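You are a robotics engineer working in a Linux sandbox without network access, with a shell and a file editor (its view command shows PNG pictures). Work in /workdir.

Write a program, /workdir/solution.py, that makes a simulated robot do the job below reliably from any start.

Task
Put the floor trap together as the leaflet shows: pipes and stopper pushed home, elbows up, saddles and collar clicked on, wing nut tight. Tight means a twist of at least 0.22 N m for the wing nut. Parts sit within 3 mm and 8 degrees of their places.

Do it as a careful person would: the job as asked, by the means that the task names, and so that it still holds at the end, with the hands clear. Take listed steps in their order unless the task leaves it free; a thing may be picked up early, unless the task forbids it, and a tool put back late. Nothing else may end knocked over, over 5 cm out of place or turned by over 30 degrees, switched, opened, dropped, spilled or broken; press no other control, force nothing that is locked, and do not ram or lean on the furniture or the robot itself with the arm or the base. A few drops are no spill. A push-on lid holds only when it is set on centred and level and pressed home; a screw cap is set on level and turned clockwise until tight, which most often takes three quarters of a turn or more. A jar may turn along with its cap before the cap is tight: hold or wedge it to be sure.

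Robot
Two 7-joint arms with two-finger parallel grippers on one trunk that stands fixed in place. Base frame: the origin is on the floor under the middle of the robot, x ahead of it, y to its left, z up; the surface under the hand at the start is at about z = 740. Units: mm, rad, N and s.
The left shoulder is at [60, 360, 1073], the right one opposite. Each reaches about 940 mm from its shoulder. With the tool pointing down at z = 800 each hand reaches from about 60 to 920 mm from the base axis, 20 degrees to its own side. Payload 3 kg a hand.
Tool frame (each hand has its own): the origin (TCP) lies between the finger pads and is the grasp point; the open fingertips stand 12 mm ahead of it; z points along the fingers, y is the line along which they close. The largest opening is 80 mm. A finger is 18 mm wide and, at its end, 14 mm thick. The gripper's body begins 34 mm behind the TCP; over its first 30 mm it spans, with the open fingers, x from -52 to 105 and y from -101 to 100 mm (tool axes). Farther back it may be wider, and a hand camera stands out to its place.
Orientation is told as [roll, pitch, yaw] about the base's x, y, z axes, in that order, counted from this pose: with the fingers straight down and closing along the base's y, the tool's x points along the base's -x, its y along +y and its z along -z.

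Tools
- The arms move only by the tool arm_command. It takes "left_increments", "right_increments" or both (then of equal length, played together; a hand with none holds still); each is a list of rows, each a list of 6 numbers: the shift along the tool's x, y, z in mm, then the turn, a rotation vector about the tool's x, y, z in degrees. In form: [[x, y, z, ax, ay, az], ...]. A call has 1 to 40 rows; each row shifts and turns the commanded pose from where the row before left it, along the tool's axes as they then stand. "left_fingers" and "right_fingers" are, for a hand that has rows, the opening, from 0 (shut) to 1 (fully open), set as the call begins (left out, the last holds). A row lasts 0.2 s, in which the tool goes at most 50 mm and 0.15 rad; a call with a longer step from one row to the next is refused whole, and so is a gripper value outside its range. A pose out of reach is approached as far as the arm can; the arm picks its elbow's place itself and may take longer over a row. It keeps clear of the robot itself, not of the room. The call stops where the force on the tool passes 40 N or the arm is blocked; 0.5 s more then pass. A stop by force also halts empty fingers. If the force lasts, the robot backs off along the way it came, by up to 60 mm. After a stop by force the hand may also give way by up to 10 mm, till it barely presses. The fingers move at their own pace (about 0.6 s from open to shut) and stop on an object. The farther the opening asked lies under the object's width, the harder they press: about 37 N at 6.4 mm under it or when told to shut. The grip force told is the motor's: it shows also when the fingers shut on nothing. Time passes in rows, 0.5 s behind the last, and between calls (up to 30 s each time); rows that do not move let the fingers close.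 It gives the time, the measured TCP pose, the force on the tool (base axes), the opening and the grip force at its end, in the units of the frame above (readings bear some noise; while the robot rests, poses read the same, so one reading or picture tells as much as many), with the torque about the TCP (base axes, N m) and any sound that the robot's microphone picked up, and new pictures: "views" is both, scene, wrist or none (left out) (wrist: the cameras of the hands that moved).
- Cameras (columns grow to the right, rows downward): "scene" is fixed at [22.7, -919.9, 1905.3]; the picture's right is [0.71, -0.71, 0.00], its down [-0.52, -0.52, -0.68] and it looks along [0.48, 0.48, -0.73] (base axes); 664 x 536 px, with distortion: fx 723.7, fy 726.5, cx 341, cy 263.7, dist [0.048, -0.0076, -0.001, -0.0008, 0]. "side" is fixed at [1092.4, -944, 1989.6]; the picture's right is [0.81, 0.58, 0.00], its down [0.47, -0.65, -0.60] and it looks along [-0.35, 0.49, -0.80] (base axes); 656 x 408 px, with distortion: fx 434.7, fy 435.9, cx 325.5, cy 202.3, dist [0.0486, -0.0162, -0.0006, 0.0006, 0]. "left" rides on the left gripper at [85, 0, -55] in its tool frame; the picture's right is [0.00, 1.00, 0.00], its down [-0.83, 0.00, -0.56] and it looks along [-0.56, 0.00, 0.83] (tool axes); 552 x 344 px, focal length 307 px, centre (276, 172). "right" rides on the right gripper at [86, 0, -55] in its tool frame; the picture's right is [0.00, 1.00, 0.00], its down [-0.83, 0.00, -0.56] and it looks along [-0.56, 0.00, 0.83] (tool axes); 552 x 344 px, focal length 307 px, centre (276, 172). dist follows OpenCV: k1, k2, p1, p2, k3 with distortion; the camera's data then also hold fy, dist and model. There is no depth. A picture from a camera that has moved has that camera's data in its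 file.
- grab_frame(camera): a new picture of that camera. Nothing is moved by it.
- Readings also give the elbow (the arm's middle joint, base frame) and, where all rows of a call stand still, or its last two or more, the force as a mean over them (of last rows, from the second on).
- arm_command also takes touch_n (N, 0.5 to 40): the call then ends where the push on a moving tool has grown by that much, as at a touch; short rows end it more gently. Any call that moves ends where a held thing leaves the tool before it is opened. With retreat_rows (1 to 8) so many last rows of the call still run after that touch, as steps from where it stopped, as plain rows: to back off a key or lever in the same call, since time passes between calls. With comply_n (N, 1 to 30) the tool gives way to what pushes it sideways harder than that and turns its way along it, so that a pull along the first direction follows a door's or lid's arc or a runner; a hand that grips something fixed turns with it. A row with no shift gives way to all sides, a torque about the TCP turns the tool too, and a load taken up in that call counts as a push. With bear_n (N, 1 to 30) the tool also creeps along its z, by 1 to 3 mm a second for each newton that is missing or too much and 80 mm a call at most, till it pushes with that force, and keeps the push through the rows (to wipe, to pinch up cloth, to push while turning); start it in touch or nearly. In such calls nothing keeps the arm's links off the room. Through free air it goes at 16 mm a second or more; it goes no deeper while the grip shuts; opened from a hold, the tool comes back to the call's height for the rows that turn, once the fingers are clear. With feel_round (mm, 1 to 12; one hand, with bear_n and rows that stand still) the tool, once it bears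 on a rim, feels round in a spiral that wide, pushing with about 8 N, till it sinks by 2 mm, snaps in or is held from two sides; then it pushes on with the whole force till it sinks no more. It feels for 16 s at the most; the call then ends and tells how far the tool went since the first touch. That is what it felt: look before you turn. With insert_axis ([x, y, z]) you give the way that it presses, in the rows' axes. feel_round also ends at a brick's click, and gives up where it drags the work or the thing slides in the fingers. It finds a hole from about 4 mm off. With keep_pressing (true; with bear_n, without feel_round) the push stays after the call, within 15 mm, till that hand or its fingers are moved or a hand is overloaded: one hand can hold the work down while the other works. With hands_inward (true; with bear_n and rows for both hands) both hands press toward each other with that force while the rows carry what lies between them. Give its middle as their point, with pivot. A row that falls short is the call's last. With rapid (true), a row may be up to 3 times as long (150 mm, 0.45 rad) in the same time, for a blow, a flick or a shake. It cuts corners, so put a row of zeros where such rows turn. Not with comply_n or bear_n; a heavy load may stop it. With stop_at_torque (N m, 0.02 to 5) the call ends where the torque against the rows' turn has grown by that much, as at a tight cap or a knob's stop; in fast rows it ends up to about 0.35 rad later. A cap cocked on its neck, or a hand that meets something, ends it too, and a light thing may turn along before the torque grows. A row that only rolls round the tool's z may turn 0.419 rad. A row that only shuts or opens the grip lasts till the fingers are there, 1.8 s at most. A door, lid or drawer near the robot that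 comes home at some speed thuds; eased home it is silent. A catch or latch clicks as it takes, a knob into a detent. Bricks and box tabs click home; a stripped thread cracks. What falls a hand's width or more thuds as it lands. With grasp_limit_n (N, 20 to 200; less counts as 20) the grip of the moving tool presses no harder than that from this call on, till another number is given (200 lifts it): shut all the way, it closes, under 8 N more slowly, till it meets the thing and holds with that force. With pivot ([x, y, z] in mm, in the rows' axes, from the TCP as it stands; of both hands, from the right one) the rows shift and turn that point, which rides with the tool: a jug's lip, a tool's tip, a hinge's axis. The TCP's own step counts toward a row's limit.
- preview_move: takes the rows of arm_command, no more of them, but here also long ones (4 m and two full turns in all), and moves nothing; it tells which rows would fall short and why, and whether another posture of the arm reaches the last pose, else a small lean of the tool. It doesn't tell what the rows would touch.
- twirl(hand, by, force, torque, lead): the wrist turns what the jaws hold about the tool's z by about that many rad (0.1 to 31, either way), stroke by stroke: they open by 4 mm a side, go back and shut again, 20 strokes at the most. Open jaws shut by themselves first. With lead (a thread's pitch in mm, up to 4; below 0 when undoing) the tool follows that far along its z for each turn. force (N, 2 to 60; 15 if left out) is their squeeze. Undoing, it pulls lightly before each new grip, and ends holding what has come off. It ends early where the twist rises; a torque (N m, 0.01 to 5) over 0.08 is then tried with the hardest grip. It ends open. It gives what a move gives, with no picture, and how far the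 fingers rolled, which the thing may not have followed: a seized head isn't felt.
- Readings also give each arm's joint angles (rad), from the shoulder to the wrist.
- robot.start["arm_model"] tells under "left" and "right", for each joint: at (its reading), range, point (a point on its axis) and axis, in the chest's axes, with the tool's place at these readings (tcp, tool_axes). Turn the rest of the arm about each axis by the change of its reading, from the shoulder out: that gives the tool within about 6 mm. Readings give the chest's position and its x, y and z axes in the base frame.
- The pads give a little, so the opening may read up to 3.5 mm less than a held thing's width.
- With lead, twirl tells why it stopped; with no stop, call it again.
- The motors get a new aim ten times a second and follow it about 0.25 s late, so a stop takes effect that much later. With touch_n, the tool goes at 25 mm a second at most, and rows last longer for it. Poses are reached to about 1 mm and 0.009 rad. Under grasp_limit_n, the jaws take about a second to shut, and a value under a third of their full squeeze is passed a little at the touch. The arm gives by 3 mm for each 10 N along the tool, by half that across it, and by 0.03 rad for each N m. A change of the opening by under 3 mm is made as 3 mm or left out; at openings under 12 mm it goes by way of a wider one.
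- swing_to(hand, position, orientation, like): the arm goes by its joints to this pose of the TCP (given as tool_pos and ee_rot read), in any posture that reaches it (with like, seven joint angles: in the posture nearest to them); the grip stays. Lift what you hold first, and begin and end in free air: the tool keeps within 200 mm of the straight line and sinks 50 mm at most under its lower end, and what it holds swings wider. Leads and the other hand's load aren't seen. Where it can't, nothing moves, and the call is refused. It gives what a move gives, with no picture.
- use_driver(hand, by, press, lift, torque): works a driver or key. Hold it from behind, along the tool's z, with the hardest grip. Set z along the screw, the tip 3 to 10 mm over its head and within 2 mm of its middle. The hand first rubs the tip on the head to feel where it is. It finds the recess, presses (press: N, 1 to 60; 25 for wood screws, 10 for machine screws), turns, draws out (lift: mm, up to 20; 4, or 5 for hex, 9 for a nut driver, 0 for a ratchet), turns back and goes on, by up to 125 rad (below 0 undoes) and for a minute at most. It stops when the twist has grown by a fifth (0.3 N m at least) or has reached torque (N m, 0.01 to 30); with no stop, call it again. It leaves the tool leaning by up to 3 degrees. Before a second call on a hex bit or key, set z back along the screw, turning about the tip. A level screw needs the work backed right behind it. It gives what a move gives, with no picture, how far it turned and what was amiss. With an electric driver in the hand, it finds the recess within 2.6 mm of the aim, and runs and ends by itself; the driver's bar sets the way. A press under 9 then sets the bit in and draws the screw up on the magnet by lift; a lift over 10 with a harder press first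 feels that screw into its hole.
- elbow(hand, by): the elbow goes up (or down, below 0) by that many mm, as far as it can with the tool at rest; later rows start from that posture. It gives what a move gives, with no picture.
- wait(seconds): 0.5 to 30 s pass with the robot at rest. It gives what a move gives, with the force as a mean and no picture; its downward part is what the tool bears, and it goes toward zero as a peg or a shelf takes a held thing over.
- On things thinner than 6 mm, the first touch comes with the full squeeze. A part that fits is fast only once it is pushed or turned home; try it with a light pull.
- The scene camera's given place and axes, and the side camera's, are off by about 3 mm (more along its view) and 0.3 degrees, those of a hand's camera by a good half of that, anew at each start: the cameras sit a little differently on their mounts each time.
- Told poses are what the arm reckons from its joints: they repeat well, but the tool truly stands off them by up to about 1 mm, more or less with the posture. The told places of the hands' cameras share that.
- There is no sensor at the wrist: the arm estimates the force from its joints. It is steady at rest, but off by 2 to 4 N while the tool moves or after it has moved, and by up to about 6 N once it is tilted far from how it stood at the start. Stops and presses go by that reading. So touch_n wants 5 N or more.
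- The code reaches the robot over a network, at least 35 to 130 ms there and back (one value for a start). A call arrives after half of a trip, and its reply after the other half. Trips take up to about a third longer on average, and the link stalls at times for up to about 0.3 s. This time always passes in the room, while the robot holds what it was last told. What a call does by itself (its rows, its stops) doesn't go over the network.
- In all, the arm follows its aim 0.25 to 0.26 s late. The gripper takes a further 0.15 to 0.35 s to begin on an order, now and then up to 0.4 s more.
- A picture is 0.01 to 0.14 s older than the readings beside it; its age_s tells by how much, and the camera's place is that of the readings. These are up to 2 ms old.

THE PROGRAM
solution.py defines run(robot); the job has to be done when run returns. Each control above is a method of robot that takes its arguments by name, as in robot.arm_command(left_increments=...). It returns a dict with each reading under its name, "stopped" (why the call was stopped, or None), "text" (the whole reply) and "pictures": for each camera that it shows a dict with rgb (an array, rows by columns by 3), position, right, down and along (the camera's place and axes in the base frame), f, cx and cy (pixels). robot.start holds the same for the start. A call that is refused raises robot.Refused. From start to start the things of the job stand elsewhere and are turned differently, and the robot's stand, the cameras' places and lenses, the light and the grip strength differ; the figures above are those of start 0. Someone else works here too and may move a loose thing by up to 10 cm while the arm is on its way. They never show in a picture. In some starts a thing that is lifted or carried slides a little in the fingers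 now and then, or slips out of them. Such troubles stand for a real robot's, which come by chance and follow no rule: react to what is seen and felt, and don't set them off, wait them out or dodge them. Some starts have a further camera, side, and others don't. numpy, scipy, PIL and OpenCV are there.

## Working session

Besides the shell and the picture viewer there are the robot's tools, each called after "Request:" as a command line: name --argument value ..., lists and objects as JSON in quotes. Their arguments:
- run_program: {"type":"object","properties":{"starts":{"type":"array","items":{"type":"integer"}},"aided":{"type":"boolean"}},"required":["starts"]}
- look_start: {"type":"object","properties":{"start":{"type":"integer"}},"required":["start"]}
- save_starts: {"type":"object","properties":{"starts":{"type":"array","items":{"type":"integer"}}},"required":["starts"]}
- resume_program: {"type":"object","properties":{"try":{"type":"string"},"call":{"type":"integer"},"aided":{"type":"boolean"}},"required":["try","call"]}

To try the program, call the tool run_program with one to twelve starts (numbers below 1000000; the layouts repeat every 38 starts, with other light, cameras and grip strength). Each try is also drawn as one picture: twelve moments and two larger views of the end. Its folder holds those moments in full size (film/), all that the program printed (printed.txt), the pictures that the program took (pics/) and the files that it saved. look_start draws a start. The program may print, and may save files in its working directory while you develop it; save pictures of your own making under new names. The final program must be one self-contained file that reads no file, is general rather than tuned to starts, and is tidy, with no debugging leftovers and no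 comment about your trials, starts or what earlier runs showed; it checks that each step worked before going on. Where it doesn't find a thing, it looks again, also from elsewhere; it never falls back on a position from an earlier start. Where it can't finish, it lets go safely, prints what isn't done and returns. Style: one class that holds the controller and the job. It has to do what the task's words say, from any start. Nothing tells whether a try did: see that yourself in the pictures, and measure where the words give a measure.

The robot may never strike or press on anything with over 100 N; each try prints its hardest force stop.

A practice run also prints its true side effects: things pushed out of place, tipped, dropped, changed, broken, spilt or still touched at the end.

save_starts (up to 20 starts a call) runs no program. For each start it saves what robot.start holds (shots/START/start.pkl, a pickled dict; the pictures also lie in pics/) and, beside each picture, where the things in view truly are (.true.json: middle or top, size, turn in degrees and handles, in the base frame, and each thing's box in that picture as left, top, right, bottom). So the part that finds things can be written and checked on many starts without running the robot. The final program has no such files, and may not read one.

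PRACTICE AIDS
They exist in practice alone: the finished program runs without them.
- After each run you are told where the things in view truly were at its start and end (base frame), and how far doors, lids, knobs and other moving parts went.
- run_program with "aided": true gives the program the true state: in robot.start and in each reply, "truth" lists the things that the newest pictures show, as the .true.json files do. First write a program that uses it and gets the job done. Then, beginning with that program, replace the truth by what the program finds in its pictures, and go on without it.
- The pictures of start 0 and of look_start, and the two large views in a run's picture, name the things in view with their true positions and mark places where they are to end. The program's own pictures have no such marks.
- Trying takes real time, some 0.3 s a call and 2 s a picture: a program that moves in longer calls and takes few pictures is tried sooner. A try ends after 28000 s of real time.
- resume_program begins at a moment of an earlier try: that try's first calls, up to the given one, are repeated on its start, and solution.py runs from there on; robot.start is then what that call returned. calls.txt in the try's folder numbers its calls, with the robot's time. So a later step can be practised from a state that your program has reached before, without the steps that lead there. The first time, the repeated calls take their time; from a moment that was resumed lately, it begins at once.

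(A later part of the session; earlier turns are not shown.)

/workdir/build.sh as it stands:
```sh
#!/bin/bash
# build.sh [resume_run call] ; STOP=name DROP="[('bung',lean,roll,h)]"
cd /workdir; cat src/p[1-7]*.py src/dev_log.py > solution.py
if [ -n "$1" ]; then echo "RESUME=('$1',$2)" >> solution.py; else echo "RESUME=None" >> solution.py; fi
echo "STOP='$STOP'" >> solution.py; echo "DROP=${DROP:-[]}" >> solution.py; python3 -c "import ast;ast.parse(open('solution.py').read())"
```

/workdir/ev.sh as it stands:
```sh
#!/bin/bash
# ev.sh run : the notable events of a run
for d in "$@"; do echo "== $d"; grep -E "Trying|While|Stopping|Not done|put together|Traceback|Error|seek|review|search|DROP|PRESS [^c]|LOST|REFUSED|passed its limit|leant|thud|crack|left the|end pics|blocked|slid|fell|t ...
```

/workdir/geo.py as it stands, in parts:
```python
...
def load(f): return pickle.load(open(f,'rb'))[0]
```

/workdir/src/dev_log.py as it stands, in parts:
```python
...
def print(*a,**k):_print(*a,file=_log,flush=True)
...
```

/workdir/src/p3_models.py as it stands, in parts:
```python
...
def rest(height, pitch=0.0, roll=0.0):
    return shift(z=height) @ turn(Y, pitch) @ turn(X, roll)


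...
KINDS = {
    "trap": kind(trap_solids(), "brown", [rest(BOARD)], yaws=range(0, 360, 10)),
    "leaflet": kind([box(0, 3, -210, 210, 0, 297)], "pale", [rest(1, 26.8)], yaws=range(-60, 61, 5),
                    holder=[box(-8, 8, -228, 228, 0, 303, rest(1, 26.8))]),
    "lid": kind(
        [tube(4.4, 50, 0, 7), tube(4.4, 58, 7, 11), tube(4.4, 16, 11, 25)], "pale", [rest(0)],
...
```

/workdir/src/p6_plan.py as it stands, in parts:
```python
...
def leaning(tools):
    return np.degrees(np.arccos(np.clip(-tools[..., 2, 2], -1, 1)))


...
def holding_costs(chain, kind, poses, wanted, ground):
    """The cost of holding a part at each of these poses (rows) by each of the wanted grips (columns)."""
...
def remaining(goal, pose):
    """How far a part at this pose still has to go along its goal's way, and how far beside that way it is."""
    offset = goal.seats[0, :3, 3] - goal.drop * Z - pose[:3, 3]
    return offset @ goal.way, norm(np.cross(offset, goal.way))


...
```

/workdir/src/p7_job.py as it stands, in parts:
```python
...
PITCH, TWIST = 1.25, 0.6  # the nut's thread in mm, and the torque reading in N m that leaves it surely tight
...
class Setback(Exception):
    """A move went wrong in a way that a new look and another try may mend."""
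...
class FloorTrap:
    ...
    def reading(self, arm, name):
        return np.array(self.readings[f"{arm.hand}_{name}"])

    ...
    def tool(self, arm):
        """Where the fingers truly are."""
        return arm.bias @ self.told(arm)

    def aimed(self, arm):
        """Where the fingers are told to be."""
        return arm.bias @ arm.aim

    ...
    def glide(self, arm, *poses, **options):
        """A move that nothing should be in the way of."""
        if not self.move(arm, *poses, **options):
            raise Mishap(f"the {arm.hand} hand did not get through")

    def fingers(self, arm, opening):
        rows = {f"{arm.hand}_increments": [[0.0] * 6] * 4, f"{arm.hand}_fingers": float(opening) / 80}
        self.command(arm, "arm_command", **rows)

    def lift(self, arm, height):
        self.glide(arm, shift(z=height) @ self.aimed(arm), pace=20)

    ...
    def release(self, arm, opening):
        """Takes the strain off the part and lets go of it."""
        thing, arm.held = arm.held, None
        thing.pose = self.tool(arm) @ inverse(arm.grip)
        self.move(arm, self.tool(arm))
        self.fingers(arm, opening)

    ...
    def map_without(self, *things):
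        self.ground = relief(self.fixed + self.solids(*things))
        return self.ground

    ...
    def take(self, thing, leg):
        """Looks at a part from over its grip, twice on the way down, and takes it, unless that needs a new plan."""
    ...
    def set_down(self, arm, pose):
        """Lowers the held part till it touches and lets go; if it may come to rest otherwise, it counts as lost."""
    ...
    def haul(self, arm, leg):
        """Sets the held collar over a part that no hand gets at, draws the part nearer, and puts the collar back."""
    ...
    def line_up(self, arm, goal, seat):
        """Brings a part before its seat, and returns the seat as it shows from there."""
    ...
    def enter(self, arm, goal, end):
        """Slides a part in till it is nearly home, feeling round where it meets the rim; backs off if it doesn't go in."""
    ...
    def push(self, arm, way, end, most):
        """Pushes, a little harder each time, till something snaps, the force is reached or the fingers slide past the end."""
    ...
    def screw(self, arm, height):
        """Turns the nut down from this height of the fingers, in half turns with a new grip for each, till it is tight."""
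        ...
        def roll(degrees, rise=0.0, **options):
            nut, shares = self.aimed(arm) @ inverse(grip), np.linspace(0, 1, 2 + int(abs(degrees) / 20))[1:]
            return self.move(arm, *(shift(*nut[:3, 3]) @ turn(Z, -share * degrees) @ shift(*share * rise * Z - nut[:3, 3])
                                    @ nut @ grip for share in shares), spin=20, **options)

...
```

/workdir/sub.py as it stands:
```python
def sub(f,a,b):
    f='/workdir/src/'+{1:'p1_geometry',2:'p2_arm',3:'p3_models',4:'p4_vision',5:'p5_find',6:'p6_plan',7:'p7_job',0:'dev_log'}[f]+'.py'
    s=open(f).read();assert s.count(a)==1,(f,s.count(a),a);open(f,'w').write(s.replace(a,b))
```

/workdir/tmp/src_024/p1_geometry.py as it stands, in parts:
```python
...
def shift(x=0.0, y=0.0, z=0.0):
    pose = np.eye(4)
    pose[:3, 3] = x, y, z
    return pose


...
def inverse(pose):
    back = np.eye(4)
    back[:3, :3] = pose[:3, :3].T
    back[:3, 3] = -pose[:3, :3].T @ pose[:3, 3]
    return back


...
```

Request:
run_program --starts '[30,34,10,12,16,17]'

```text
start 30: the program ran to its end; ended at 2228 s after 1169 calls; force stops 15, the hardest at 61 N; side effects: none; picture: runs/027_start30/film.png
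truly, at the start (base frame, mm): test bung middle [607.0, 490.0, 756.0], turned 143.0 degrees; test bung middle [892.0, 228.0, 756.0], turned 143.0 degrees; test bung middle [710.0, 220.0, 756.0], turned -105.0 degrees; siphon baffle middle [782.0, -305.0, 787.0], turned -90.0 degrees; sealing lid middle [576.0, -535.0, 752.0], turned -87.0 degrees; inlet branch middle [552.0, 316.0, 777.0], turned 164.0 degrees; pipe saddle middle [721.0, -533.0, 748.0], turned 154.0 degrees; inlet branch middle [632.0, 361.0, 777.0], turned -178.0 degrees; pipe saddle middle [866.0, -292.0, 748.0], turned 8.0 degrees; inlet branch middle [723.0, 334.0, 777.0], turned 170.0 degrees; pipe saddle middle [883.0, -109.0, 748.0], turned -53.0 degrees; blanking stopper middle [881.0, 148.0, 763.0], turned -176.0 degrees; outlet pipe middle [818.0, 345.0, 772.0], turned -180.0 degrees; riser collar middle [865.0, -484.0, 759.0], turned 131.0 degrees; wing nut middle [512.0, -209.0, 750.0], turned 105.0 degrees
truly, at the end (base frame, mm): test bung middle [568.0, -122.0, 831.0], turned 90.0 degrees; test bung middle [744.0, 118.0, 831.0], turned 91.0 degrees; test bung middle [744.0, -179.0, 831.0], turned -91.0 degrees; siphon baffle middle [719.0, -30.0, 830.0], turned 90.0 degrees; sealing lid middle [695.0, -30.0, 893.0], turned -28.0 degrees; inlet branch middle [598.0, -100.0, 791.0], turned -54.0 degrees; pipe saddle middle [612.0, -91.0, 784.0], turned 36.0 degrees; inlet branch middle [732.0, 84.0, 791.0], turned 162.0 degrees; pipe saddle middle [727.0, 68.0, 784.0], turned 72.0 degrees; inlet branch middle [732.0, -144.0, 791.0], turned 18.0 degrees; pipe saddle middle [727.0, -128.0, 784.0], turned -72.0 degrees; blanking stopper middle [630.0, 17.0, 777.0], turned -126.0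 degrees; outlet pipe middle [804.0, -30.0, 814.0], turned 90.0 degrees; riser collar middle [695.0, -30.0, 868.0], turned 168.0 degrees; wing nut middle [695.0, -30.0, 916.0], turned -118.0 degrees

start 34: the program ran to its end; ended at 1455 s after 800 calls; force stops 0; side effects: none; picture: runs/027_start34/film.png
truly, at the start (base frame, mm): test bung middle [669.0, 236.0, 756.0], turned 14.0 degrees; test bung middle [816.0, 92.0, 756.0], turned -165.0 degrees; test bung middle [536.0, 210.0, 756.0], turned 15.0 degrees; siphon baffle middle [731.0, -305.0, 787.0], turned -90.0 degrees; sealing lid middle [611.0, -538.0, 752.0], turned -93.0 degrees; inlet branch middle [510.0, 371.0, 777.0], turned 160.0 degrees; pipe saddle middle [706.0, -423.0, 748.0], turned 158.0 degrees; inlet branch middle [608.0, 369.0, 777.0], turned -176.0 degrees; pipe saddle middle [603.0, -328.0, 748.0], turned -168.0 degrees; inlet branch middle [683.0, 348.0, 777.0], turned 177.0 degrees; pipe saddle middle [811.0, -54.0, 748.0], turned -156.0 degrees; blanking stopper middle [786.0, 191.0, 763.0], turned -154.0 degrees; outlet pipe middle [768.0, 345.0, 772.0], turned -180.0 degrees; riser collar middle [847.0, -403.0, 759.0], turned -61.0 degrees; wing nut middle [549.0, -427.0, 750.0], turned -168.0 degrees
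truly, at the end (base frame, mm): test bung middle [694.0, 118.0, 831.0], turned 88.0 degrees; test bung middle [694.0, -178.0, 831.0], turned -90.0 degrees; test bung middle [520.0, -122.0, 831.0], turned 90.0 degrees; siphon baffle middle [669.0, -30.0, 830.0], turned 90.0 degrees; sealing lid middle [644.0, -30.0, 892.0], turned 174.0 degrees; inlet branch middle [548.0, -100.0, 791.0], turned -54.0 degrees; pipe saddle middle [677.0, 68.0, 784.0], turned -108.0 degrees; inlet branch middle [682.0, 83.0, 791.0], turned 162.0 degrees; pipe saddle middle [677.0, -128.0, 784.0], turned -72.0 degrees; inlet branch middle [682.0, -144.0, 791.0], turned 18.0 degrees; pipe saddle middle [562.0, -91.0, 784.0], turned -144.0 degrees; blanking stopper middle [580.0, 17.0, 777.0], turned -126.0 degrees; outlet pipe middle [754.0, -30.0, 814.0], turned 90.0 degrees; riser collar middle [645.0, -30.0, 868.0], turned -4.0 degrees; wing nut middle [645.0, -30.0, 915.0], turned 24.0 degrees

start 10: the program ran to its end; ended at 1491 s after 806 calls; force stops 0; side effects: none; picture: runs/027_start10/film.png
truly, at the start (base frame, mm): test bung middle [577.0, 231.0, 756.0], turned -179.0 degrees; test bung middle [862.0, 122.0, 756.0], turned 45.0 degrees; test bung middle [900.0, 340.0, 756.0], turned -6.0 degrees; siphon baffle middle [781.0, -305.0, 787.0], turned -90.0 degrees; sealing lid middle [677.0, -436.0, 752.0], turned -97.0 degrees; inlet branch middle [559.0, 338.0, 777.0], turned -175.0 degrees; pipe saddle middle [554.0, -294.0, 748.0], turned 141.0 degrees; inlet branch middle [639.0, 388.0, 777.0], turned 172.0 degrees; pipe saddle middle [556.0, -428.0, 748.0], turned 17.0 degrees; inlet branch middle [643.0, 225.0, 777.0], turned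 -179.0 degrees; pipe saddle middle [838.0, -62.0, 769.0], turned 16.0 degrees; blanking stopper middle [802.0, 247.0, 763.0], turned 154.0 degrees; outlet pipe middle [818.0, 344.0, 772.0], turned -180.0 degrees; riser collar middle [898.0, -459.0, 759.0], turned -106.0 degrees; wing nut middle [643.0, -312.0, 750.0], turned -77.0 degrees
truly, at the end (base frame, mm): test bung middle [744.0, 118.0, 831.0], turned 90.0 degrees; test bung middle [743.0, -179.0, 831.0], turned -90.0 degrees; test bung middle [570.0, -122.0, 831.0], turned 89.0 degrees; siphon baffle middle [719.0, -30.0, 830.0], turned 90.0 degrees; sealing lid middle [696.0, -30.0, 892.0], turned -68.0 degrees; inlet branch middle [732.0, 83.0, 791.0], turned 162.0 degrees; pipe saddle middle [727.0, -128.0, 784.0], turned -72.0 degrees; inlet branch middle [598.0, -100.0, 791.0], turned -54.0 degrees; pipe saddle middle [612.0, -91.0, 784.0], turned 36.0 degrees; inlet branch middle [732.0, -144.0, 791.0], turned 18.0 degrees; pipe saddle middle [727.0, 68.0, 784.0], turned 72.0 degrees; blanking stopper middle [630.0, 17.0, 777.0], turned -126.0 degrees; outlet pipe middle [804.0, -30.0, 814.0], turned 90.0 degrees; riser collar middle [695.0, -30.0, 868.0], turned -66.0 degrees; wing nut middle [695.0, -30.0, 915.0], turned -20.0 degrees

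start 12: the program ran to its end; ended at 1340 s after 765 calls; force stops 0; side effects: none; picture: runs/027_start12/film.png
truly, at the start (base frame, mm): test bung middle [521.0, 288.0, 756.0], turned -14.0 degrees; test bung middle [704.0, 309.0, 756.0], turned 170.0 degrees; test bung middle [908.0, 464.0, 756.0], turned -31.0 degrees; siphon baffle middle [782.0, -205.0, 787.0], turned -90.0 degrees; sealing lid middle [671.0, -356.0, 752.0], turned -82.0 degrees; inlet branch middle [557.0, 396.0, 777.0], turned 175.0 degrees; pipe saddle middle [553.0, -297.0, 748.0], turned -168.0 degrees; inlet branch middle [644.0, 463.0, 777.0], turned -169.0 degrees; pipe saddle middle [855.0, -184.0, 748.0], turned 165.0 degrees; inlet branch middle [730.0, 451.0, 777.0], turned 171.0 degrees; pipe saddle middle [677.0, -197.0, 748.0], turned 120.0 degrees; blanking stopper middle [778.0, 342.0, 763.0], turned 164.0 degrees; outlet pipe middle [818.0, 445.0, 772.0], turned -180.0 degrees; riser collar middle [930.0, -309.0, 759.0], turned 176.0 degrees; wing nut middle [558.0, -431.0, 750.0], turned -150.0 degrees
truly, at the end (base frame, mm): test bung middle [743.0, 218.0, 831.0], turned 91.0 degrees; test bung middle [744.0, -79.0, 832.0], turned 90.0 degrees; test bung middle [569.0, -22.0, 832.0], turned -89.0 degrees; sealing lid middle [695.0, 70.0, 892.0], turned -83.0 degrees; inlet branch middle [732.0, -44.0, 791.0], turned 18.0 degrees; pipe saddle middle [612.0, 9.0, 784.0], turned -144.0 degrees; inlet branch middle [598.0, 0.0, 791.0], turned -54.0 degrees; inlet branch middle [732.0, 184.0, 791.0], turned 162.0 degrees; pipe saddle middle [727.0, -28.0, 784.0], turned 108.0 degrees; blanking stopper middle [630.0, 117.0, 777.0], turned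 -126.0 degrees; outlet pipe middle [804.0, 70.0, 814.0], turned 90.0 degrees; riser collar middle [695.0, 70.0, 868.0], turned -144.0 degrees; wing nut middle [695.0, 70.0, 915.0], turned 170.0 degrees

start 16: the program ran to its end; ended at 1619 s after 871 calls; force stops 0; side effects: none; picture: runs/027_start16/film.png
truly, at the start (base frame, mm): test bung middle [637.0, 316.0, 756.0], turned -109.0 degrees; test bung middle [840.0, 145.0, 756.0], turned 17.0 degrees; test bung middle [846.0, 219.0, 756.0], turned -67.0 degrees; siphon baffle middle [781.0, -205.0, 787.0], turned -90.0 degrees; sealing lid middle [669.0, -430.0, 752.0], turned 164.0 degrees; inlet branch middle [538.0, 473.0, 777.0], turned 173.0 degrees; pipe saddle middle [565.0, -280.0, 748.0], turned -116.0 degrees; inlet branch middle [634.0, 433.0, 777.0], turned -167.0 degrees; pipe saddle middle [887.0, -137.0, 748.0], turned -11.0 degrees; inlet branch middle [728.0, 388.0, 777.0], turned 171.0 degrees; pipe saddle middle [552.0, -432.0, 748.0], turned 31.0 degrees; blanking stopper middle [828.0, 309.0, 763.0], turned -164.0 degrees; outlet pipe middle [818.0, 444.0, 772.0], turned -180.0 degrees; riser collar middle [951.0, -341.0, 759.0], turned -67.0 degrees; wing nut middle [631.0, -181.0, 750.0], turned -115.0 degrees
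truly, at the end (base frame, mm): test bung middle [569.0, -22.0, 832.0], turned 91.0 degrees; test bung middle [744.0, -78.0, 832.0], turned -91.0 degrees; test bung middle [743.0, 218.0, 831.0], turned 93.0 degrees; siphon baffle middle [719.0, 70.0, 830.0], turned 90.0 degrees; sealing lid middle [696.0, 70.0, 892.0], turned 104.0 degrees; inlet branch middle [598.0, 0.0, 791.0], turned -54.0 degrees; pipe saddle middle [727.0, 168.0, 784.0], turned 72.0 degrees; inlet branch middle [732.0, 183.0, 791.0], turned 162.0 degrees; pipe saddle middle [727.0, -28.0, 784.0], turned 108.0 degrees; inlet branch middle [732.0, -44.0, 791.0], turned 18.0 degrees; pipe saddle middle [612.0, 9.0, 784.0], turned -144.0 degrees; blanking stopper middle [630.0, 117.0, 777.0], turned -126.0 degrees; outlet pipe middle [804.0, 70.0, 814.0], turned 90.0 degrees; riser collar middle [695.0, 70.0, 868.0], turned 12.0 degrees; wing nut middle [695.0, 70.0, 915.0], turned -9.0 degrees

start 17: the program ran to its end; ended at 1571 s after 838 calls; force stops 0; side effects: none; picture: runs/027_start17/film.png
truly, at the start (base frame, mm): test bung middle [526.0, 236.0, 756.0], turned -96.0 degrees; test bung middle [820.0, 81.0, 756.0], turned -5.0 degrees; test bung middle [734.0, 228.0, 756.0], turned 86.0 degrees; siphon baffle middle [731.0, -305.0, 787.0], turned -90.0 degrees; sealing lid middle [591.0, -491.0, 752.0], turned -108.0 degrees; inlet branch middle [519.0, 356.0, 777.0], turned -168.0 degrees; pipe saddle middle [539.0, -273.0, 748.0], turned -134.0 degrees; inlet branch middle [603.0, 307.0, 777.0], turned 175.0 degrees; pipe saddle middle [875.0, -271.0, 748.0], turned 60.0 degrees; inlet branch middle [681.0, 337.0, 777.0], turned -177.0 degrees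; pipe saddle middle [465.0, -473.0, 748.0], turned 174.0 degrees; blanking stopper middle [801.0, 200.0, 763.0], turned -174.0 degrees; outlet pipe middle [768.0, 345.0, 772.0], turned -180.0 degrees; riser collar middle [892.0, -433.0, 759.0], turned 73.0 degrees; wing nut middle [529.0, -360.0, 750.0], turned -58.0 degrees
truly, at the end (base frame, mm): test bung middle [519.0, -122.0, 831.0], turned 90.0 degrees; test bung middle [694.0, -179.0, 832.0], turned 91.0 degrees; test bung middle [694.0, 118.0, 832.0], turned -89.0 degrees; siphon baffle middle [669.0, -30.0, 830.0], turned -90.0 degrees; sealing lid middle [645.0, -30.0, 892.0], turned -78.0 degrees; inlet branch middle [548.0, -100.0, 791.0], turned -54.0 degrees; pipe saddle middle [677.0, -128.0, 784.0], turned 108.0 degrees; inlet branch middle [682.0, -144.0, 791.0], turned 18.0 degrees; pipe saddle middle [677.0, 68.0, 784.0], turned -108.0 degrees; inlet branch middle [682.0, 83.0, 791.0], turned 162.0 degrees; pipe saddle middle [562.0, -91.0, 784.0], turned -144.0 degrees; blanking stopper middle [580.0, 17.0, 777.0], turned -126.0 degrees; outlet pipe middle [754.0, -30.0, 814.0], turned 90.0 degrees; riser collar middle [645.0, -30.0, 868.0], turned 91.0 degrees; wing nut middle [645.0, -30.0, 915.0], turned 130.0 degrees
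```

```bash
cd /workdir; N=30 ./ev.sh 027_start30 027_start34 027_start10 027_start12 027_start16 027_start17
```

```text
== 027_start30
#141 t324 search saddle 4 0.97[ 873 -179 748][ 1. -0. -0.]
#141 t324 seek saddle [ 873. -179. 748.] tilt 0
Trying again: the bung is not where it was.
#676 t1276 search bung 4 0.88[659 475 756][-0. -0. 1.]
#676 t1276 seek bung [659. 475. 756.] tilt 1
 #933 screw l [695.9 -28.2 926.5] w15.7 row 1 (left): the held thing left the tool 
Trying again: the nut slipped out of the fingers.
 #934 arm_command l [696.6 -27.5 934.2] w7.4 row 4 (left): F passed its limit at 55 N 
While backing off, the left hand did not get through.
 #935 arm_command l [695.4 -26.4 937.7] w0.0 row 3 (left): F passed its limit at 61 N 
While backing off, the left hand did not get through.
#978 t1793 review lost: ['nut']
#997 t1828 search nut 4 0.45[ 772 -238 772][-0.8 -0.2 -0.5]
#997 t1828 seek nut [695. -30. 914.] tilt 1
Trying again: the nut slipped out of the fingers.
 #1011 arm_command l [695.6 -29.7 932.8] w7.4 row 2 (left): F passed its limit at 59 N 
While backing off, the left hand did not get through.
 #1012 arm_command l [695.6 -29.7 932.8] w7.4 row 3 (left): F passed its limit at 54 N 
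While backing off, the left hand did not get through.
 #1013 arm_command l [695.7 -29.7 932.9] w7.4 row 2 (left): F passed its limit at 57 N 
 #1014 arm_command l [695.7 -29.7 932.9] w7.4 row 2 (left): F passed its limit at 59 N 
 #1015 arm_command l [695.8 -29.8 933. ] w7.4 row 2 (left): F passed its limit at 61 N 
 #1016 arm_command l [695.9 -29.8 933.1] w7.4 row 2 (left): F passed its limit at 59 N 
 #1017 arm_command l [696. -29.6 933.1] w7.4 row 2 (left): F passed its limit at 60 N 
 #1018 arm_command l [696.1 -29.6 933.2] w7.4 row 2 (left): F passed its limit at 61 N 
 #1019 arm_command l [696.2 -29.7 933.3] w7.4 row 2 (left): F passed its limit at 58 N 
 #1020 arm_command l [696. -29.8 933.8] w7.4 row 2 (left): F passed its limit at 59 N 
 #1021 arm_command l [696.2 -29.7 934.1] w7.4 row 2 (left): F passed its limit at 59 N 
 #1022 arm_command l [696.2 -29.8 934.1] w7.4 row 2 (left): F passed its limit at 50 N 
 #1023 arm_command l [694.7 -29.8 938.1] w0.0 row 2 (left): F passed its limit at 46 N 
== 027_start34
Trying again: the stopper is not where it was.
#214 t449 search stopper 4 0.93[837 236 763][-0. -0.7 -0.7]
#214 t449 seek stopper [837. 236. 763.] tilt 0
The floor trap is put together.
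#800 t1455 end pics 117 cpu 105
== 027_start10
The floor trap is put together.
#806 t1491 end pics 111 cpu 93
== 027_start12
The floor trap is put together.
#765 t1340 end pics 108 cpu 89
== 027_start16
 #152 arm_command l [810. 453.7 869.7] w27.0 row 7 (left): the held thing left the tool 
Trying again: the outlet slipped out of the fingers.
#196 t423 review lost: ['outlet']
#210 t449 search outlet 4 1.10[819 401 771][0.1 0.7 0.7]
#210 t449 seek outlet [819. 401. 771.] tilt 5
#486 t906 search saddle 4 0.93[578 202 781][ 0. -0. 1.]
#486 t906 seek saddle [578. 202. 781.] tilt 0
Trying again: the nut is not where it was.
#782 t1428 search nut 4 0.93[ 643 -237 750][ 0. -0. 1.]
#782 t1428 seek nut [ 643. -237. 750.] tilt 1
The floor trap is put together.
#871 t1619 end pics 135 cpu 141
== 027_start17
Trying again: the stopper is not where it was.
#197 t426 search stopper 4 0.95[784 131 762][ 0. -0.7 -0.7]
#197 t426 seek stopper [784. 131. 762.] tilt 0
#647 t1214 PRESS bung r cost 0.0 lean 0
The floor trap is put together.
#838 t1571 end pics 118 cpu 104
```

```bash
cd /workdir; grep -n "TAKE nut" runs/027_start30/log.txt; awk '/TAKE nut/{f=1} f' runs/027_start30/log.txt | cut -c1-170 | head -75; ls runs/027_start30/*nut*
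```

```text
199:#789 t1476 TAKE nut l [ 512. -209.  750.] cost 6.0 w43 lean 0>0 sw [0. 0. 0.] home
332:#997 t1828 TAKE nut l [695. -30. 914.] cost 1.0 w18 lean 1>0 sw [0. 0. 0.] home
#789 t1476 TAKE nut l [ 512. -209.  750.] cost 6.0 w43 lean 0>0 sw [0. 0. 0.] home
   seen [ 0.3 -0.6  0.4] q0.64 w 42.6
   held [-0.6  0.1  0.6  0.  -0.  -0.1] q 0.68/111 0.74/106
   seat [0.4 0.2 0.3] q0.68/161
   held [-0.3  0.   0.2  0.1 -0.  -0.2] q 0.62/109 0.65/105
   seat [0.4 0.2 0.1] q0.65/149
   #810 enter l [694.7 -29.2 937.6] F[ 2  0 -1] T0.08 w42.6  
   ahead 2.7 True
   push False calls 7 F [2.6 0.  6.1] ahead -1.0
   #818 screw l [695.7 -29.8 933.6] F[-2  1  9] T0.01 w42.6  
   #819 screw l [695.7 -29.7 933.6] F[2 0 0] T-0.02 w58.6  
   #820 screw l [695.  -29.3 933.9] F[ 1  0 -1] T0.03 w58.6  
   #821 screw l [694.9 -30.  934.1] F[ 2  0 -1] T-0.05 w42.6  
   #822 screw l [695.3 -29.9 933.5] F[-2  0  0] T-0.10 w42.6  
   #823 screw l [696.3 -29.5 933.4] F[1 0 0] T-0.14 w58.6  
   #824 screw l [694.4 -30.2 933.9] F[1 1 0] T-0.11 w58.6  
   #825 screw l [694.4 -30.1 933.9] F[0 1 0] T-0.22 w42.6  
   #826 screw l [696.1 -29.7 933.2] F[ 0 -1  0] T-0.02 w42.6  
   #827 screw l [696.1 -29.7 933.2] F[ 0  0 -1] T-0.01 w57.6  
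   #828 screw l [694.8 -30.  933.6] F[ 2 -1  1] T-0.02 w57.6  
   #829 screw l [694.9 -30.  933.4] F[ 1 -1  1] T0.02 w42.6  
   #830 screw l [695.5 -29.8 932.4] F[-2 -1  0] T-0.16 w42.6  
   #831 screw l [696.5 -29.3 932.3] F[1 1 0] T-0.17 w58.6  
   #832 screw l [695.1 -30.  933.1] F[0 0 1] T-0.20 w58.6  
   #833 screw l [694.8 -30.  932.8] F[1 0 1] T-0.16 w42.6  
   #834 screw l [695.7 -29.9 932.1] F[-2 -2  0] T-0.03 w42.6  
   #835 screw l [696.5 -29.2 932.2] F[ 0  2 -2] T-0.08 w57.6  
   #836 screw l [694.9 -30.2 932.1] F[1 2 1] T-0.03 w57.6  
   #837 screw l [694.8 -30.  932.2] F[1 0 0] T0.01 w42.6  
   #838 screw l [695.5 -29.8 931.5] F[ 0 -2 -1] T-0.19 w42.6  
   #839 screw l [696.3 -29.2 931.7] F[ 2 -1 -1] T-0.26 w57.6  
   #840 screw l [694.3 -30.  931.7] F[ 0 -1  0] T-0.22 w57.6  
   #841 screw l [694.3 -30.1 931.8] F[0 0 0] T-0.26 w42.6  
   #842 screw l [695.2 -29.  931.4] F[ 1  0 -2] T-0.14 w42.6 row 6 (left): the torque grew by the amount asked 
   #843 screw l [695.2 -29.  931.4] F[ 2  1 -1] T-0.04 w42.6  
   #844 screw l [695.2 -29.  931.4] F[ 2  2 -1] T-0.07 w42.6  
   #845 screw l [695.3 -29.  931.4] F[ 2  1 -1] T-0.03 w42.6  
   #846 screw l [695.3 -29.  931.4] F[ 2  1 -1] T-0.06 w42.6  
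   #847 screw l [695.4 -29.  931.4] F[ 1  1 -2] T-0.11 w42.6  
   #848 screw l [695.4 -29.  931.4] F[ 2  1 -2] T-0.09 w42.6  
   #849 screw l [695.4 -29.  931.3] F[ 3  1 -1] T0.01 w42.6  
   #850 screw l [695.4 -29.  931.3] F[ 4  0 -1] T-0.02 w42.6  
   #851 screw l [695.5 -29.  931.3] F[1 0 0] T-0.03 w42.6  
   #852 screw l [695.5 -29.  931.3] F[1 0 0] T-0.04 w42.6  
   #853 screw l [695.5 -29.  931.3] F[2 0 0] T0.12 w42.6  
   #854 screw l [695.5 -29.1 931.3] F[3 1 0] T0.12 w42.6  
   #855 screw l [695.6 -29.1 931.3] F[2 0 0] T-0.06 w42.6  
   #856 screw l [695.6 -29.1 931.3] F[3 0 0] T-0.10 w42.6  
   #857 screw l [695.6 -29.1 931.3] F[ 2  0 -1] T-0.18 w42.6  
   #858 screw l [695.6 -29.1 931.3] F[ 2  0 -1] T-0.23 w42.6  
   #859 screw l [695.7 -29.1 931.3] F[ 1 -1 -1] T-0.20 w42.6  
   #860 screw l [695.7 -29.1 931.3] F[ 1 -1 -1] T-0.23 w42.6  
   #861 screw l [695.7 -29.1 931.2] F[1 0 0] T0.02 w42.6  
   #862 screw l [695.7 -29.1 931.3] F[1 0 0] T-0.02 w42.6  
   #863 screw l [695.6 -29.2 931.1] F[1 0 0] T0.05 w42.6  
   #864 screw l [695.6 -29.2 931.1] F[1 0 0] T0.05 w42.6  
   #865 screw l [695.6 -29.2 931.1] F[ 3  0 -1] T-0.08 w42.6  
   #866 screw l [695.6 -29.2 931.1] F[ 3  0 -1] T-0.10 w42.6  
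   #867 screw l [695.7 -29.2 931.1] F[ 3  0 -2] T0.01 w42.6  
   #868 screw l [695.7 -29.2 931.1] F[ 3  0 -2] T-0.03 w42.6  
   #869 screw l [695.7 -29.3 931.1] F[-2  2  0] T0.03 w42.6  
   #870 screw l [695.7 -29.3 931.1] F[-2  2  0] T0.05 w42.6  
   #871 screw l [695.8 -29.3 931.1] F[-3  2  1] T-0.06 w42.6  
   #872 screw l [695.8 -29.4 931.1] F[-2  3  0] T-0.05 w42.6  
   #873 screw l [695.8 -29.4 931. ] F[-4  4  1] T0.03 w42.6  
   #874 screw l [695.8 -29.4 931. ] F[-4  4  1] T0.03 w42.6  
   #875 screw l [695.8 -29.5 931. ] F[-3  3  0] T-0.06 w42.6  
   #876 screw l [695.8 -29.5 931. ] F[-2  3  0] T-0.05 w42.6  
   #877 screw l [695.8 -29.5 931. ] F[-4  5  2] T0.02 w42.6  
   #878 screw l [695.8 -29.5 931. ] F[-4  5  1] T0.02 w42.6  
   #879 screw l [695.8 -29.6 931. ] F[-3  4  0] T-0.04 w42.6  
   #880 screw l [695.8 -29.6 931. ] F[-2  4  0] T-0.04 w42.6  
   #881 screw l [695.8 -29.6 931. ] F[-2  3  1] T0.06 w42.6  
   #882 screw l [695.8 -29.6 931. ] F[-2  3  1] T0.08 w42.6  
   #883 screw l [695.9 -29.7 930.9] F[-2  4  0] T0.07 w42.6  
runs/027_start30/d0802_take_nut.jpg
runs/027_start30/d0806_held_nut.jpg
runs/027_start30/d0808_held_nut.jpg
runs/027_start30/d1010_take_nut.jpg
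```

```bash
cd /workdir; awk '/TAKE nut/{f=1} f' runs/027_start30/log.txt | cut -c1-170 | tail -n +76 | head -90; cat runs/027_start30/printed.txt | tail -5
```

```text
   #884 screw l [695.9 -29.7 930.9] F[-2  4 -1] T0.06 w42.6  
   #885 screw l [695.9 -29.7 930.9] F[-2  3 -1] T0.01 w42.6  
   #886 screw l [695.8 -29.7 930.9] F[-3  4  0] T0.02 w42.6  
   #887 screw l [696.  -29.7 930.9] F[-3  5  0] T-0.01 w42.6  
   #888 screw l [696.  -29.6 930.9] F[-3  4 -1] T-0.01 w42.6  
   #889 screw l [696.1 -29.7 930.9] F[-3  6  0] T-0.13 w42.6  
   #890 screw l [696.  -29.7 930.9] F[-4  6  1] T-0.13 w42.6  
   #891 screw l [696.  -29.6 930.8] F[ 1  2 -1] T-0.16 w57.6  
   #892 screw l [695.6 -31.4 931. ] F[ 0  1 -1] T-0.08 w57.6  
   #893 screw l [695.2 -29.8 930.8] F[0 3 0] T-0.12 w42.6  
   #894 screw l [695.3 -29.9 930. ] F[-5  2 -1] T-0.02 w42.6  
   #895 screw l [695.3 -29.9 929.9] F[ 0  1 -2] T-0.01 w58.6  
   #896 screw l [695.1 -30.6 930.3] F[ 0  1 -1] T0.02 w58.6  
   #897 screw l [695.1 -29.9 929.8] F[-1  4  0] T0.00 w42.6  
   #898 screw l [695.2 -29.9 929.1] F[-5  1  0] T-0.02 w42.6  
   #899 screw l [695.2 -29.9 929.1] F[ 1 -1  0] T-0.04 w58.6  
   #900 screw l [695.6 -31.3 930.2] F[1 1 1] T-0.01 w58.6  
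   #901 screw l [695.3 -29.8 929.6] F[1 5 1] T-0.03 w42.6  
   #902 screw l [695.  -29.8 929. ] F[-4  3 -1] T-0.05 w42.6  
   #903 screw l [695.  -29.8 929. ] F[ 2  1 -1] T-0.07 w58.6  
   #904 screw l [694.8 -31.  929.5] F[ 1  0 -2] T-0.18 w58.6  
   #905 screw l [694.9 -29.8 928.5] F[-2  2 -1] T-0.11 w42.2  
   #906 screw l [695.6 -29.9 927.8] F[-6  2  1] T-0.18 w42.2  
   #907 screw l [695.5 -29.8 927.8] F[0 0 0] T-0.19 w58.2  
   #908 screw l [694.6 -30.8 928.3] F[2 1 1] T-0.04 w58.2  
   #909 screw l [694.7 -29.9 928.2] F[-2  4  2] T0.01 w42.6  
   #910 screw l [695.8 -29.9 927.7] F[-1  4  0] T0.06 w42.6  
   #911 screw l [695.8 -29.9 927.8] F[2 1 0] T0.05 w58.6  
   #912 screw l [695.2 -30.3 928.3] F[0 1 1] T-0.05 w58.6  
   #913 screw l [695.1 -29.9 927.4] F[-3  3  2] T-0.08 w42.6  
   #914 screw l [695.5 -30.1 927.1] F[2 0 1] T-0.07 w42.2 row 6 (left): the torque grew by the amount asked 
   #915 screw l [695.4 -29.9 927. ] F[1 0 1] T0.23 w42.2  
   #916 screw l [695.4 -29.9 927. ] F[2 0 0] T0.00 w42.2  
   #917 screw l [695.4 -29.7 927. ] F[1 1 0] T0.38 w42.6  
   #918 screw l [695.4 -29.7 927. ] F[0 2 1] T0.08 w42.6  
   #919 screw l [695.4 -29.6 927. ] F[1 1 0] T0.24 w42.6  
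   #920 screw l [695.4 -29.6 927. ] F[1 3 1] T0.01 w42.6  
   #921 screw l [695.4 -29.9 927. ] F[2 0 0] T0.16 w42.6  
   #922 screw l [695.4 -29.8 927. ] F[0 0 0] T0.06 w42.6  
   #923 screw l [695.4 -29.7 926.9] F[ 0  1 -1] T0.10 w42.2  
   #924 screw l [695.2 -29.9 926.9] F[ 0  2 -1] T-0.03 w42.2  
   #925 screw l [695.3 -29.7 926.9] F[0 1 0] T0.15 w42.2  
   #926 screw l [695.3 -29.6 926.9] F[0 2 0] T-0.02 w41.9  
   #927 screw l [695.3 -29.7 926.8] F[ 2  1 -1] T-0.05 w41.6  
   #928 screw l [695.3 -29.7 926.9] F[2 2 0] T-0.25 w41.6  
   #929 screw l [695.4 -29.6 926.8] F[3 2 0] T-0.20 w41.0  
   #930 screw l [695.4 -29.6 926.8] F[3 3 0] T-0.36 w41.0  
   #931 screw l [694.9 -30.5 926.8] F[-1  2 -1] T-0.24 w40.0  
   #932 screw l [694.9 -30.4 926.9] F[ 0  1 -1] T-0.25 w39.7  
   #933 screw l [695.9 -28.2 926.5] F[-6  1  0] T-0.17 w15.7 row 1 (left): the held thing left the tool 
Trying again: the nut slipped out of the fingers.
   #934 arm_command l [696.6 -27.5 934.2] F[ 6 -2 -3] T-0.21 w7.4 row 4 (left): F passed its limit at 55 N (the readings are from after the stop) 
While backing off, the left hand did not get through.
   #935 arm_command l [695.4 -26.4 937.7] F[ 0  1 -2] T-0.30 w0.0 row 3 (left): F passed its limit at 61 N (the readings are from after the stop) 
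While backing off, the left hand did not get through.
#978 t1793 review lost: ['nut']
#997 t1828 search nut 4 0.45[ 772 -238  772][-0.8 -0.2 -0.5]
#997 t1828 seek nut [695. -30. 914.] tilt 1
#997 t1828 TAKE nut l [695. -30. 914.] cost 1.0 w18 lean 1>0 sw [0. 0. 0.] home
   seen [0.3 0.2 0.2] q0.66 w 7.4
Trying again: the nut slipped out of the fingers.
   #1011 arm_command l [695.6 -29.7 932.8] F[ 4 -1 -6] T-0.39 w7.4 row 2 (left): F passed its limit at 59 N (the readings are from after the stop) 
While backing off, the left hand did not get through.
   #1012 arm_command l [695.6 -29.7 932.8] F[ 7 -2 -5] T-0.37 w7.4 row 3 (left): F passed its limit at 54 N (the readings are from after the stop) 
While backing off, the left hand did not get through.
   #1013 arm_command l [695.7 -29.7 932.9] F[ 3 -1 -6] T-0.18 w7.4 row 2 (left): F passed its limit at 57 N (the readings are from after the stop) 
   #1014 arm_command l [695.7 -29.7 932.9] F[ 2 -2 -6] T-0.14 w7.4 row 2 (left): F passed its limit at 59 N (the readings are from after the stop) 
   #1015 arm_command l [695.8 -29.8 933. ] F[ 2 -1 -5] T-0.22 w7.4 row 2 (left): F passed its limit at 61 N (the readings are from after the stop) 
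   #1016 arm_command l [695.9 -29.8 933.1] F[ 2 -2 -6] T-0.12 w7.4 row 2 (left): F passed its limit at 59 N (the readings are from after the stop) 
   #1017 arm_command l [696.  -29.6 933.1] F[ 1 -2 -5] T-0.16 w7.4 row 2 (left): F passed its limit at 60 N (the readings are from after the stop) 
   #1018 arm_command l [696.1 -29.6 933.2] F[ 1 -2 -6] T-0.14 w7.4 row 2 (left): F passed its limit at 61 N (the readings are from after the stop) 
   #1019 arm_command l [696.2 -29.7 933.3] F[ 2 -2 -5] T-0.20 w7.4 row 2 (left): F passed its limit at 58 N (the readings are from after the stop) 
   #1020 arm_command l [696.  -29.8 933.8] F[ 7 -1 -4] T0.01 w7.4 row 2 (left): F passed its limit at 59 N (the readings are from after the stop) 
   #1021 arm_command l [696.2 -29.7 934.1] F[10 -3 -6] T-0.08 w7.4 row 2 (left): F passed its limit at 59 N (the readings are from after the stop) 
   #1022 arm_command l [696.2 -29.8 934.1] F[ 8 -2 -5] T-0.12 w7.4 row 2 (left): F passed its limit at 50 N (the readings are from after the stop) 
   #1023 arm_command l [694.7 -29.8 938.1] F[2 1 1] T0.01 w0.0 row 2 (left): F passed its limit at 46 N (the readings are from after the stop) 
#1026 t1888 review lost: ['nut']
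#1045 t1923 search nut 4 0.28[ 772 -236  750][-0.8  0.3  0.4]
#1085 t2015 search nut 11 0.29[ 765 -343  750][-0.2 -0.9  0.3]
#1104 t2060 search nut 4 0.32[ 765 -329  747][0.3 0.3 0.9]
#1147 t2155 search nut 12 0.44[ 753 -269  757][-0.9  0.1 -0.3]
#1166 t2201 search nut 4 0.28[ 767 -283  743][0.9 0.4 0.1]
#1166 t2201 seek nut [695. -30. 907.] tilt 180
Stopping: no grip leads the nut to its place.
Not done: nut
#1169 t2228 end pics 182 cpu 215
```

```bash
cd /workdir; cp -r src tmp/src_027; cat > e11.py <<'EOF'
from sub import sub
sub(3,'''def goal(name, seats, way, depth, force, anvil, spread=0, snaps=False, lean=50, drop=0):
    """Where a part goes: the poses that count as its place, each with a cost, and the last stretch of its way there.
    It takes a push of up to this force; fingertips, this far spread, can press on it at the anvil. It drops the rest."""
    return Record(kind=KINDS[name], name=name, seats=np.array([seat for seat, _ in seats]), costs=[cost for _, cost in seats],
                  way=way, depth=depth, force=force, anvil=anvil, spread=spread, snaps=snaps, lean=lean, drop=drop, refits=0)
''','''def goal(name, seats, way, depth, force, anvil, spread=0, snaps=False, lean=50, span=80, drop=0):
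    """Where a part goes: the poses that count as its place, each with a cost, and the last stretch of its way there.
    It takes a push of up to this force; fingertips, this far spread, can press on it at the anvil. The grip that brings
    it may lean and span so much. By the drop it sinks further once it is let go or, having no anvil, screwed down."""
    return Record(kind=KINDS[name], name=name, seats=np.array([seat for seat, _ in seats]), costs=[cost for _, cost in seats],
                  way=way, depth=depth, force=force, anvil=anvil, spread=spread, snaps=snaps, lean=lean, span=span, drop=drop,
                  threaded=anvil is None, refits=0)
''')
sub(3,'None, lean=1, drop=8)','None, lean=1, span=20, drop=8)')
sub(6,'level = leaning(goal.seats[:, None] @ grips.tool) <= goal.lean\n    seats = [holding_costs(chain, goal.kind, goal.seats, level, ground)','apt = (leaning(goal.seats[:, None] @ grips.tool) <= goal.lean) & (grips.width <= goal.span)\n    seats = [holding_costs(chain, goal.kind, goal.seats, apt, ground)')
sub(6,'''def gap_to(solids, thing):''','''def inserted(goal, thing):
    """By how much a part is past the point where its goal's way begins; 0 if it is not on that way."""
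    short, beside = remaining(goal, thing.pose)
    return max(0, goal.depth + goal.drop + 8 - short) if thing.kind is goal.kind and beside < 12 else 0


def gap_to(solids, thing):''')
sub(7,'''            thing.pose, thing.lost = self.tool(arm) @ inverse(arm.grip), True
''','''            thing.pose, thing.lost = self.tool(arm) @ inverse(arm.grip), True
            self.fingers(arm, arm.opening)
''')
sub(7,'''        self.map_without(thing)
        goal = self.goals[0]
        short, beside = remaining(goal, thing.pose)
        if thing.kind is goal.kind and beside < 12 and (inside := goal.depth + goal.drop + 8 - short) > 0:
            self.glide(arm, shift(*-inside * goal.way) @ self.aimed(arm), pace=4)
        self.lift(arm, 25)
        return True
''','''        self.map_without(thing)
        return True

    def withdraw(self, arm, goal):
        """Lifts the held part; one that is partly in its seat is drawn out first."""
        if depth := inserted(goal, arm.held):
            self.glide(arm, shift(*-depth * goal.way) @ self.aimed(arm), pace=4)
        self.lift(arm, 25)
''')
sub(7,'''        stroke = 90 + sense * np.degrees(arm.chain.limits[6].mean() - self.reading(arm, "joint angles")[6])

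''','''
''')
sub(7,'''        for _ in range(30):
            sink = min(PITCH * stroke / 360, height - lowest)
''','''        for _ in range(30):
            stroke = max(0, 90 + sense * np.degrees(arm.chain.limits[6].mean() - self.reading(arm, "joint angles")[6]))
            sink = min(PITCH * stroke / 360, height - lowest)
''')
sub(7,'''            arm.held, stroke, height = None, 180, height - sink
            self.fingers(arm, 58)
            roll(-stroke, height - self.aimed(arm)[2, 3])
''','''            arm.held, height = None, height - sink
            self.fingers(arm, arm.opening)
            roll(-180, height - self.aimed(arm)[2, 3])
''')
sub(7,'''        thing, grip, lowest = arm.held, arm.grip, self.trap[2, 3] + 168.5
''','''        thing, grip, lowest, arm.opening = arm.held, arm.grip, self.trap[2, 3] + 168.5, 58
''')
sub(7,'''    def fit_in(self, arm, goal, seat):
        """Brings the held part home and lets go of it; tells whether it is fast there."""
        thing, home, self.snapped = arm.held, shift(z=-goal.drop) @ seat, False
        for _ in range(3):
            end = self.line_up(arm, goal, seat) @ arm.grip
            if self.enter(arm, goal, end):
                break
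        else:
            raise Setback(f"the {goal.name} does not go in")
        if goal.force:
            self.push(arm, goal.way, end, goal.force)
        threaded = goal.anvil is None
        tight = threaded and self.screw(arm, end[2, 3])
        self.release(arm, 58 if threaded else arm.opening)
''','''    def insert(self, arm, goal, seat):
        """Brings the held part to its seat and pushes it in; returns the tool's pose that goes with the seat."""
        self.withdraw(arm, goal)
        for _ in range(3):
            end = self.line_up(arm, goal, seat) @ arm.grip
            if self.enter(arm, goal, end):
                self.push(arm, goal.way, end, goal.force)
                return end
        raise Setback(f"the {goal.name} does not go in")

    def fit_in(self, arm, goal, seat):
        """Brings the held part home and lets go of it; tells whether it is fast there."""
        thing, home, self.snapped = arm.held, shift(z=-goal.drop) @ seat, False
        end = self.aimed(arm) if goal.threaded and inserted(goal, thing) else self.insert(arm, goal, seat)
        tight = goal.threaded and self.screw(arm, end[2, 3])
        self.release(arm, arm.opening)
''')
sub(7,'and not (goal.snaps or threaded):','and not (goal.snaps or goal.threaded):')
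sub(7,'if not (pressed or threaded):','if not (pressed or goal.threaded):')
sub(7,'if threaded or goal.refits == 3:','if goal.refits == 3:')
sub(7,'''        for _ in range(30):
            if self.snapped or idle''','''        for _ in range(30 if most else 0):
            if self.snapped or idle''')
sub(7,'''        thing = self.last = leg.thing
        try:
            if not self.take(thing, leg):
                return False
            if leg.tow:
                self.haul(self.arms[leg.arm], leg)
            elif not leg.last:
                self.set_down(self.arms[leg.arm], leg.end)
            elif not self.fit_in(self.arms[leg.arm], goal, leg.end):
                self.doubtful.append(goal.name)
''','''        arm, thing, self.last = self.arms[leg.arm], leg.thing, leg.thing
        try:
            if not self.take(thing, leg):
                return False
            if not leg.last:
                self.withdraw(arm, goal)
                if leg.tow:
                    self.haul(arm, leg)
                self.set_down(arm, thing.pose if leg.tow else leg.end)
            elif not self.fit_in(arm, goal, leg.end):
                self.doubtful.append(goal.name)
''')
sub(7,'thing.lost = thing.loose and self.arms[leg.arm].held is None','thing.lost = thing.loose and arm.held is None')
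sub(7,'''part that no hand gets at, draws the part nearer, and puts the collar back."""''','''part that no hand gets at, and draws the part nearer."""''')
sub(7,'''        leg.tow.load.lost = True
        self.set_down(arm, arm.held.pose)
''','''        leg.tow.load.lost = True
''')
sub(7,'''                except Setback as setback:
                    print(f"While backing off, {setback}.")
''','''                except Setback as setback:
                    print(f"While backing off, {setback}.")
            else:
                arm.held = None
                self.fingers(arm, 80)
''')
sub(7,'wood=None, held=None, grip=None, width=0.0, parked=False)','wood=None, held=None, grip=None, width=0.0, opening=80.0, parked=False)')
EOF
python3 e11.py && ./build.sh; grep -n "def recover" -A24 src/p7_job.py; cat t40.py
```

```text
607:    def recover(self):
608-        """Sets down what is held, where it was taken or else where it is, and raises the hands."""
609-        for arm in self.arms:
610-            for place in ("where it was", "where it is"):
611-                try:
612-                    if arm.held and place == "where it was":
613-                        self.set_down(arm, arm.held.pose)
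614-                    elif arm.held:
615-                        self.move(arm, shift(z=TABLE - self.tool(arm)[2, 3]) @ self.tool(arm), pace=5, touch_n=8)
616-                        arm.held.lost = True
617-                        self.release(arm, arm.opening)
618-                    if self.tool(arm)[2, 3] < TABLE + 200:
619-                        arm.aim = self.told(arm)
620-                        self.lift(arm, 60)
621-                    break
622-                except Setback as setback:
623-                    print(f"While backing off, {setback}.")
624-            else:
625-                arm.held = None
626-                self.fingers(arm, 80)
627-
628-    def achieve(self, goal):
629-        for _ in range(16):
630-            try:
631-                if self.advance(goal):
from t39 import *
import io,contextlib
for f in sys.argv[1:]:
    m=mock(f);t0=time.time();o=io.StringIO()
    with contextlib.redirect_stdout(o):
        try:m.assemble()
        except SystemError:pass
    print(m.line,'legs',m.legs,'t%.0f'%(time.time()-t0),'' if 'put together' in o.getvalue() else '!!! '+o.getvalue().strip(),flush=True)
```

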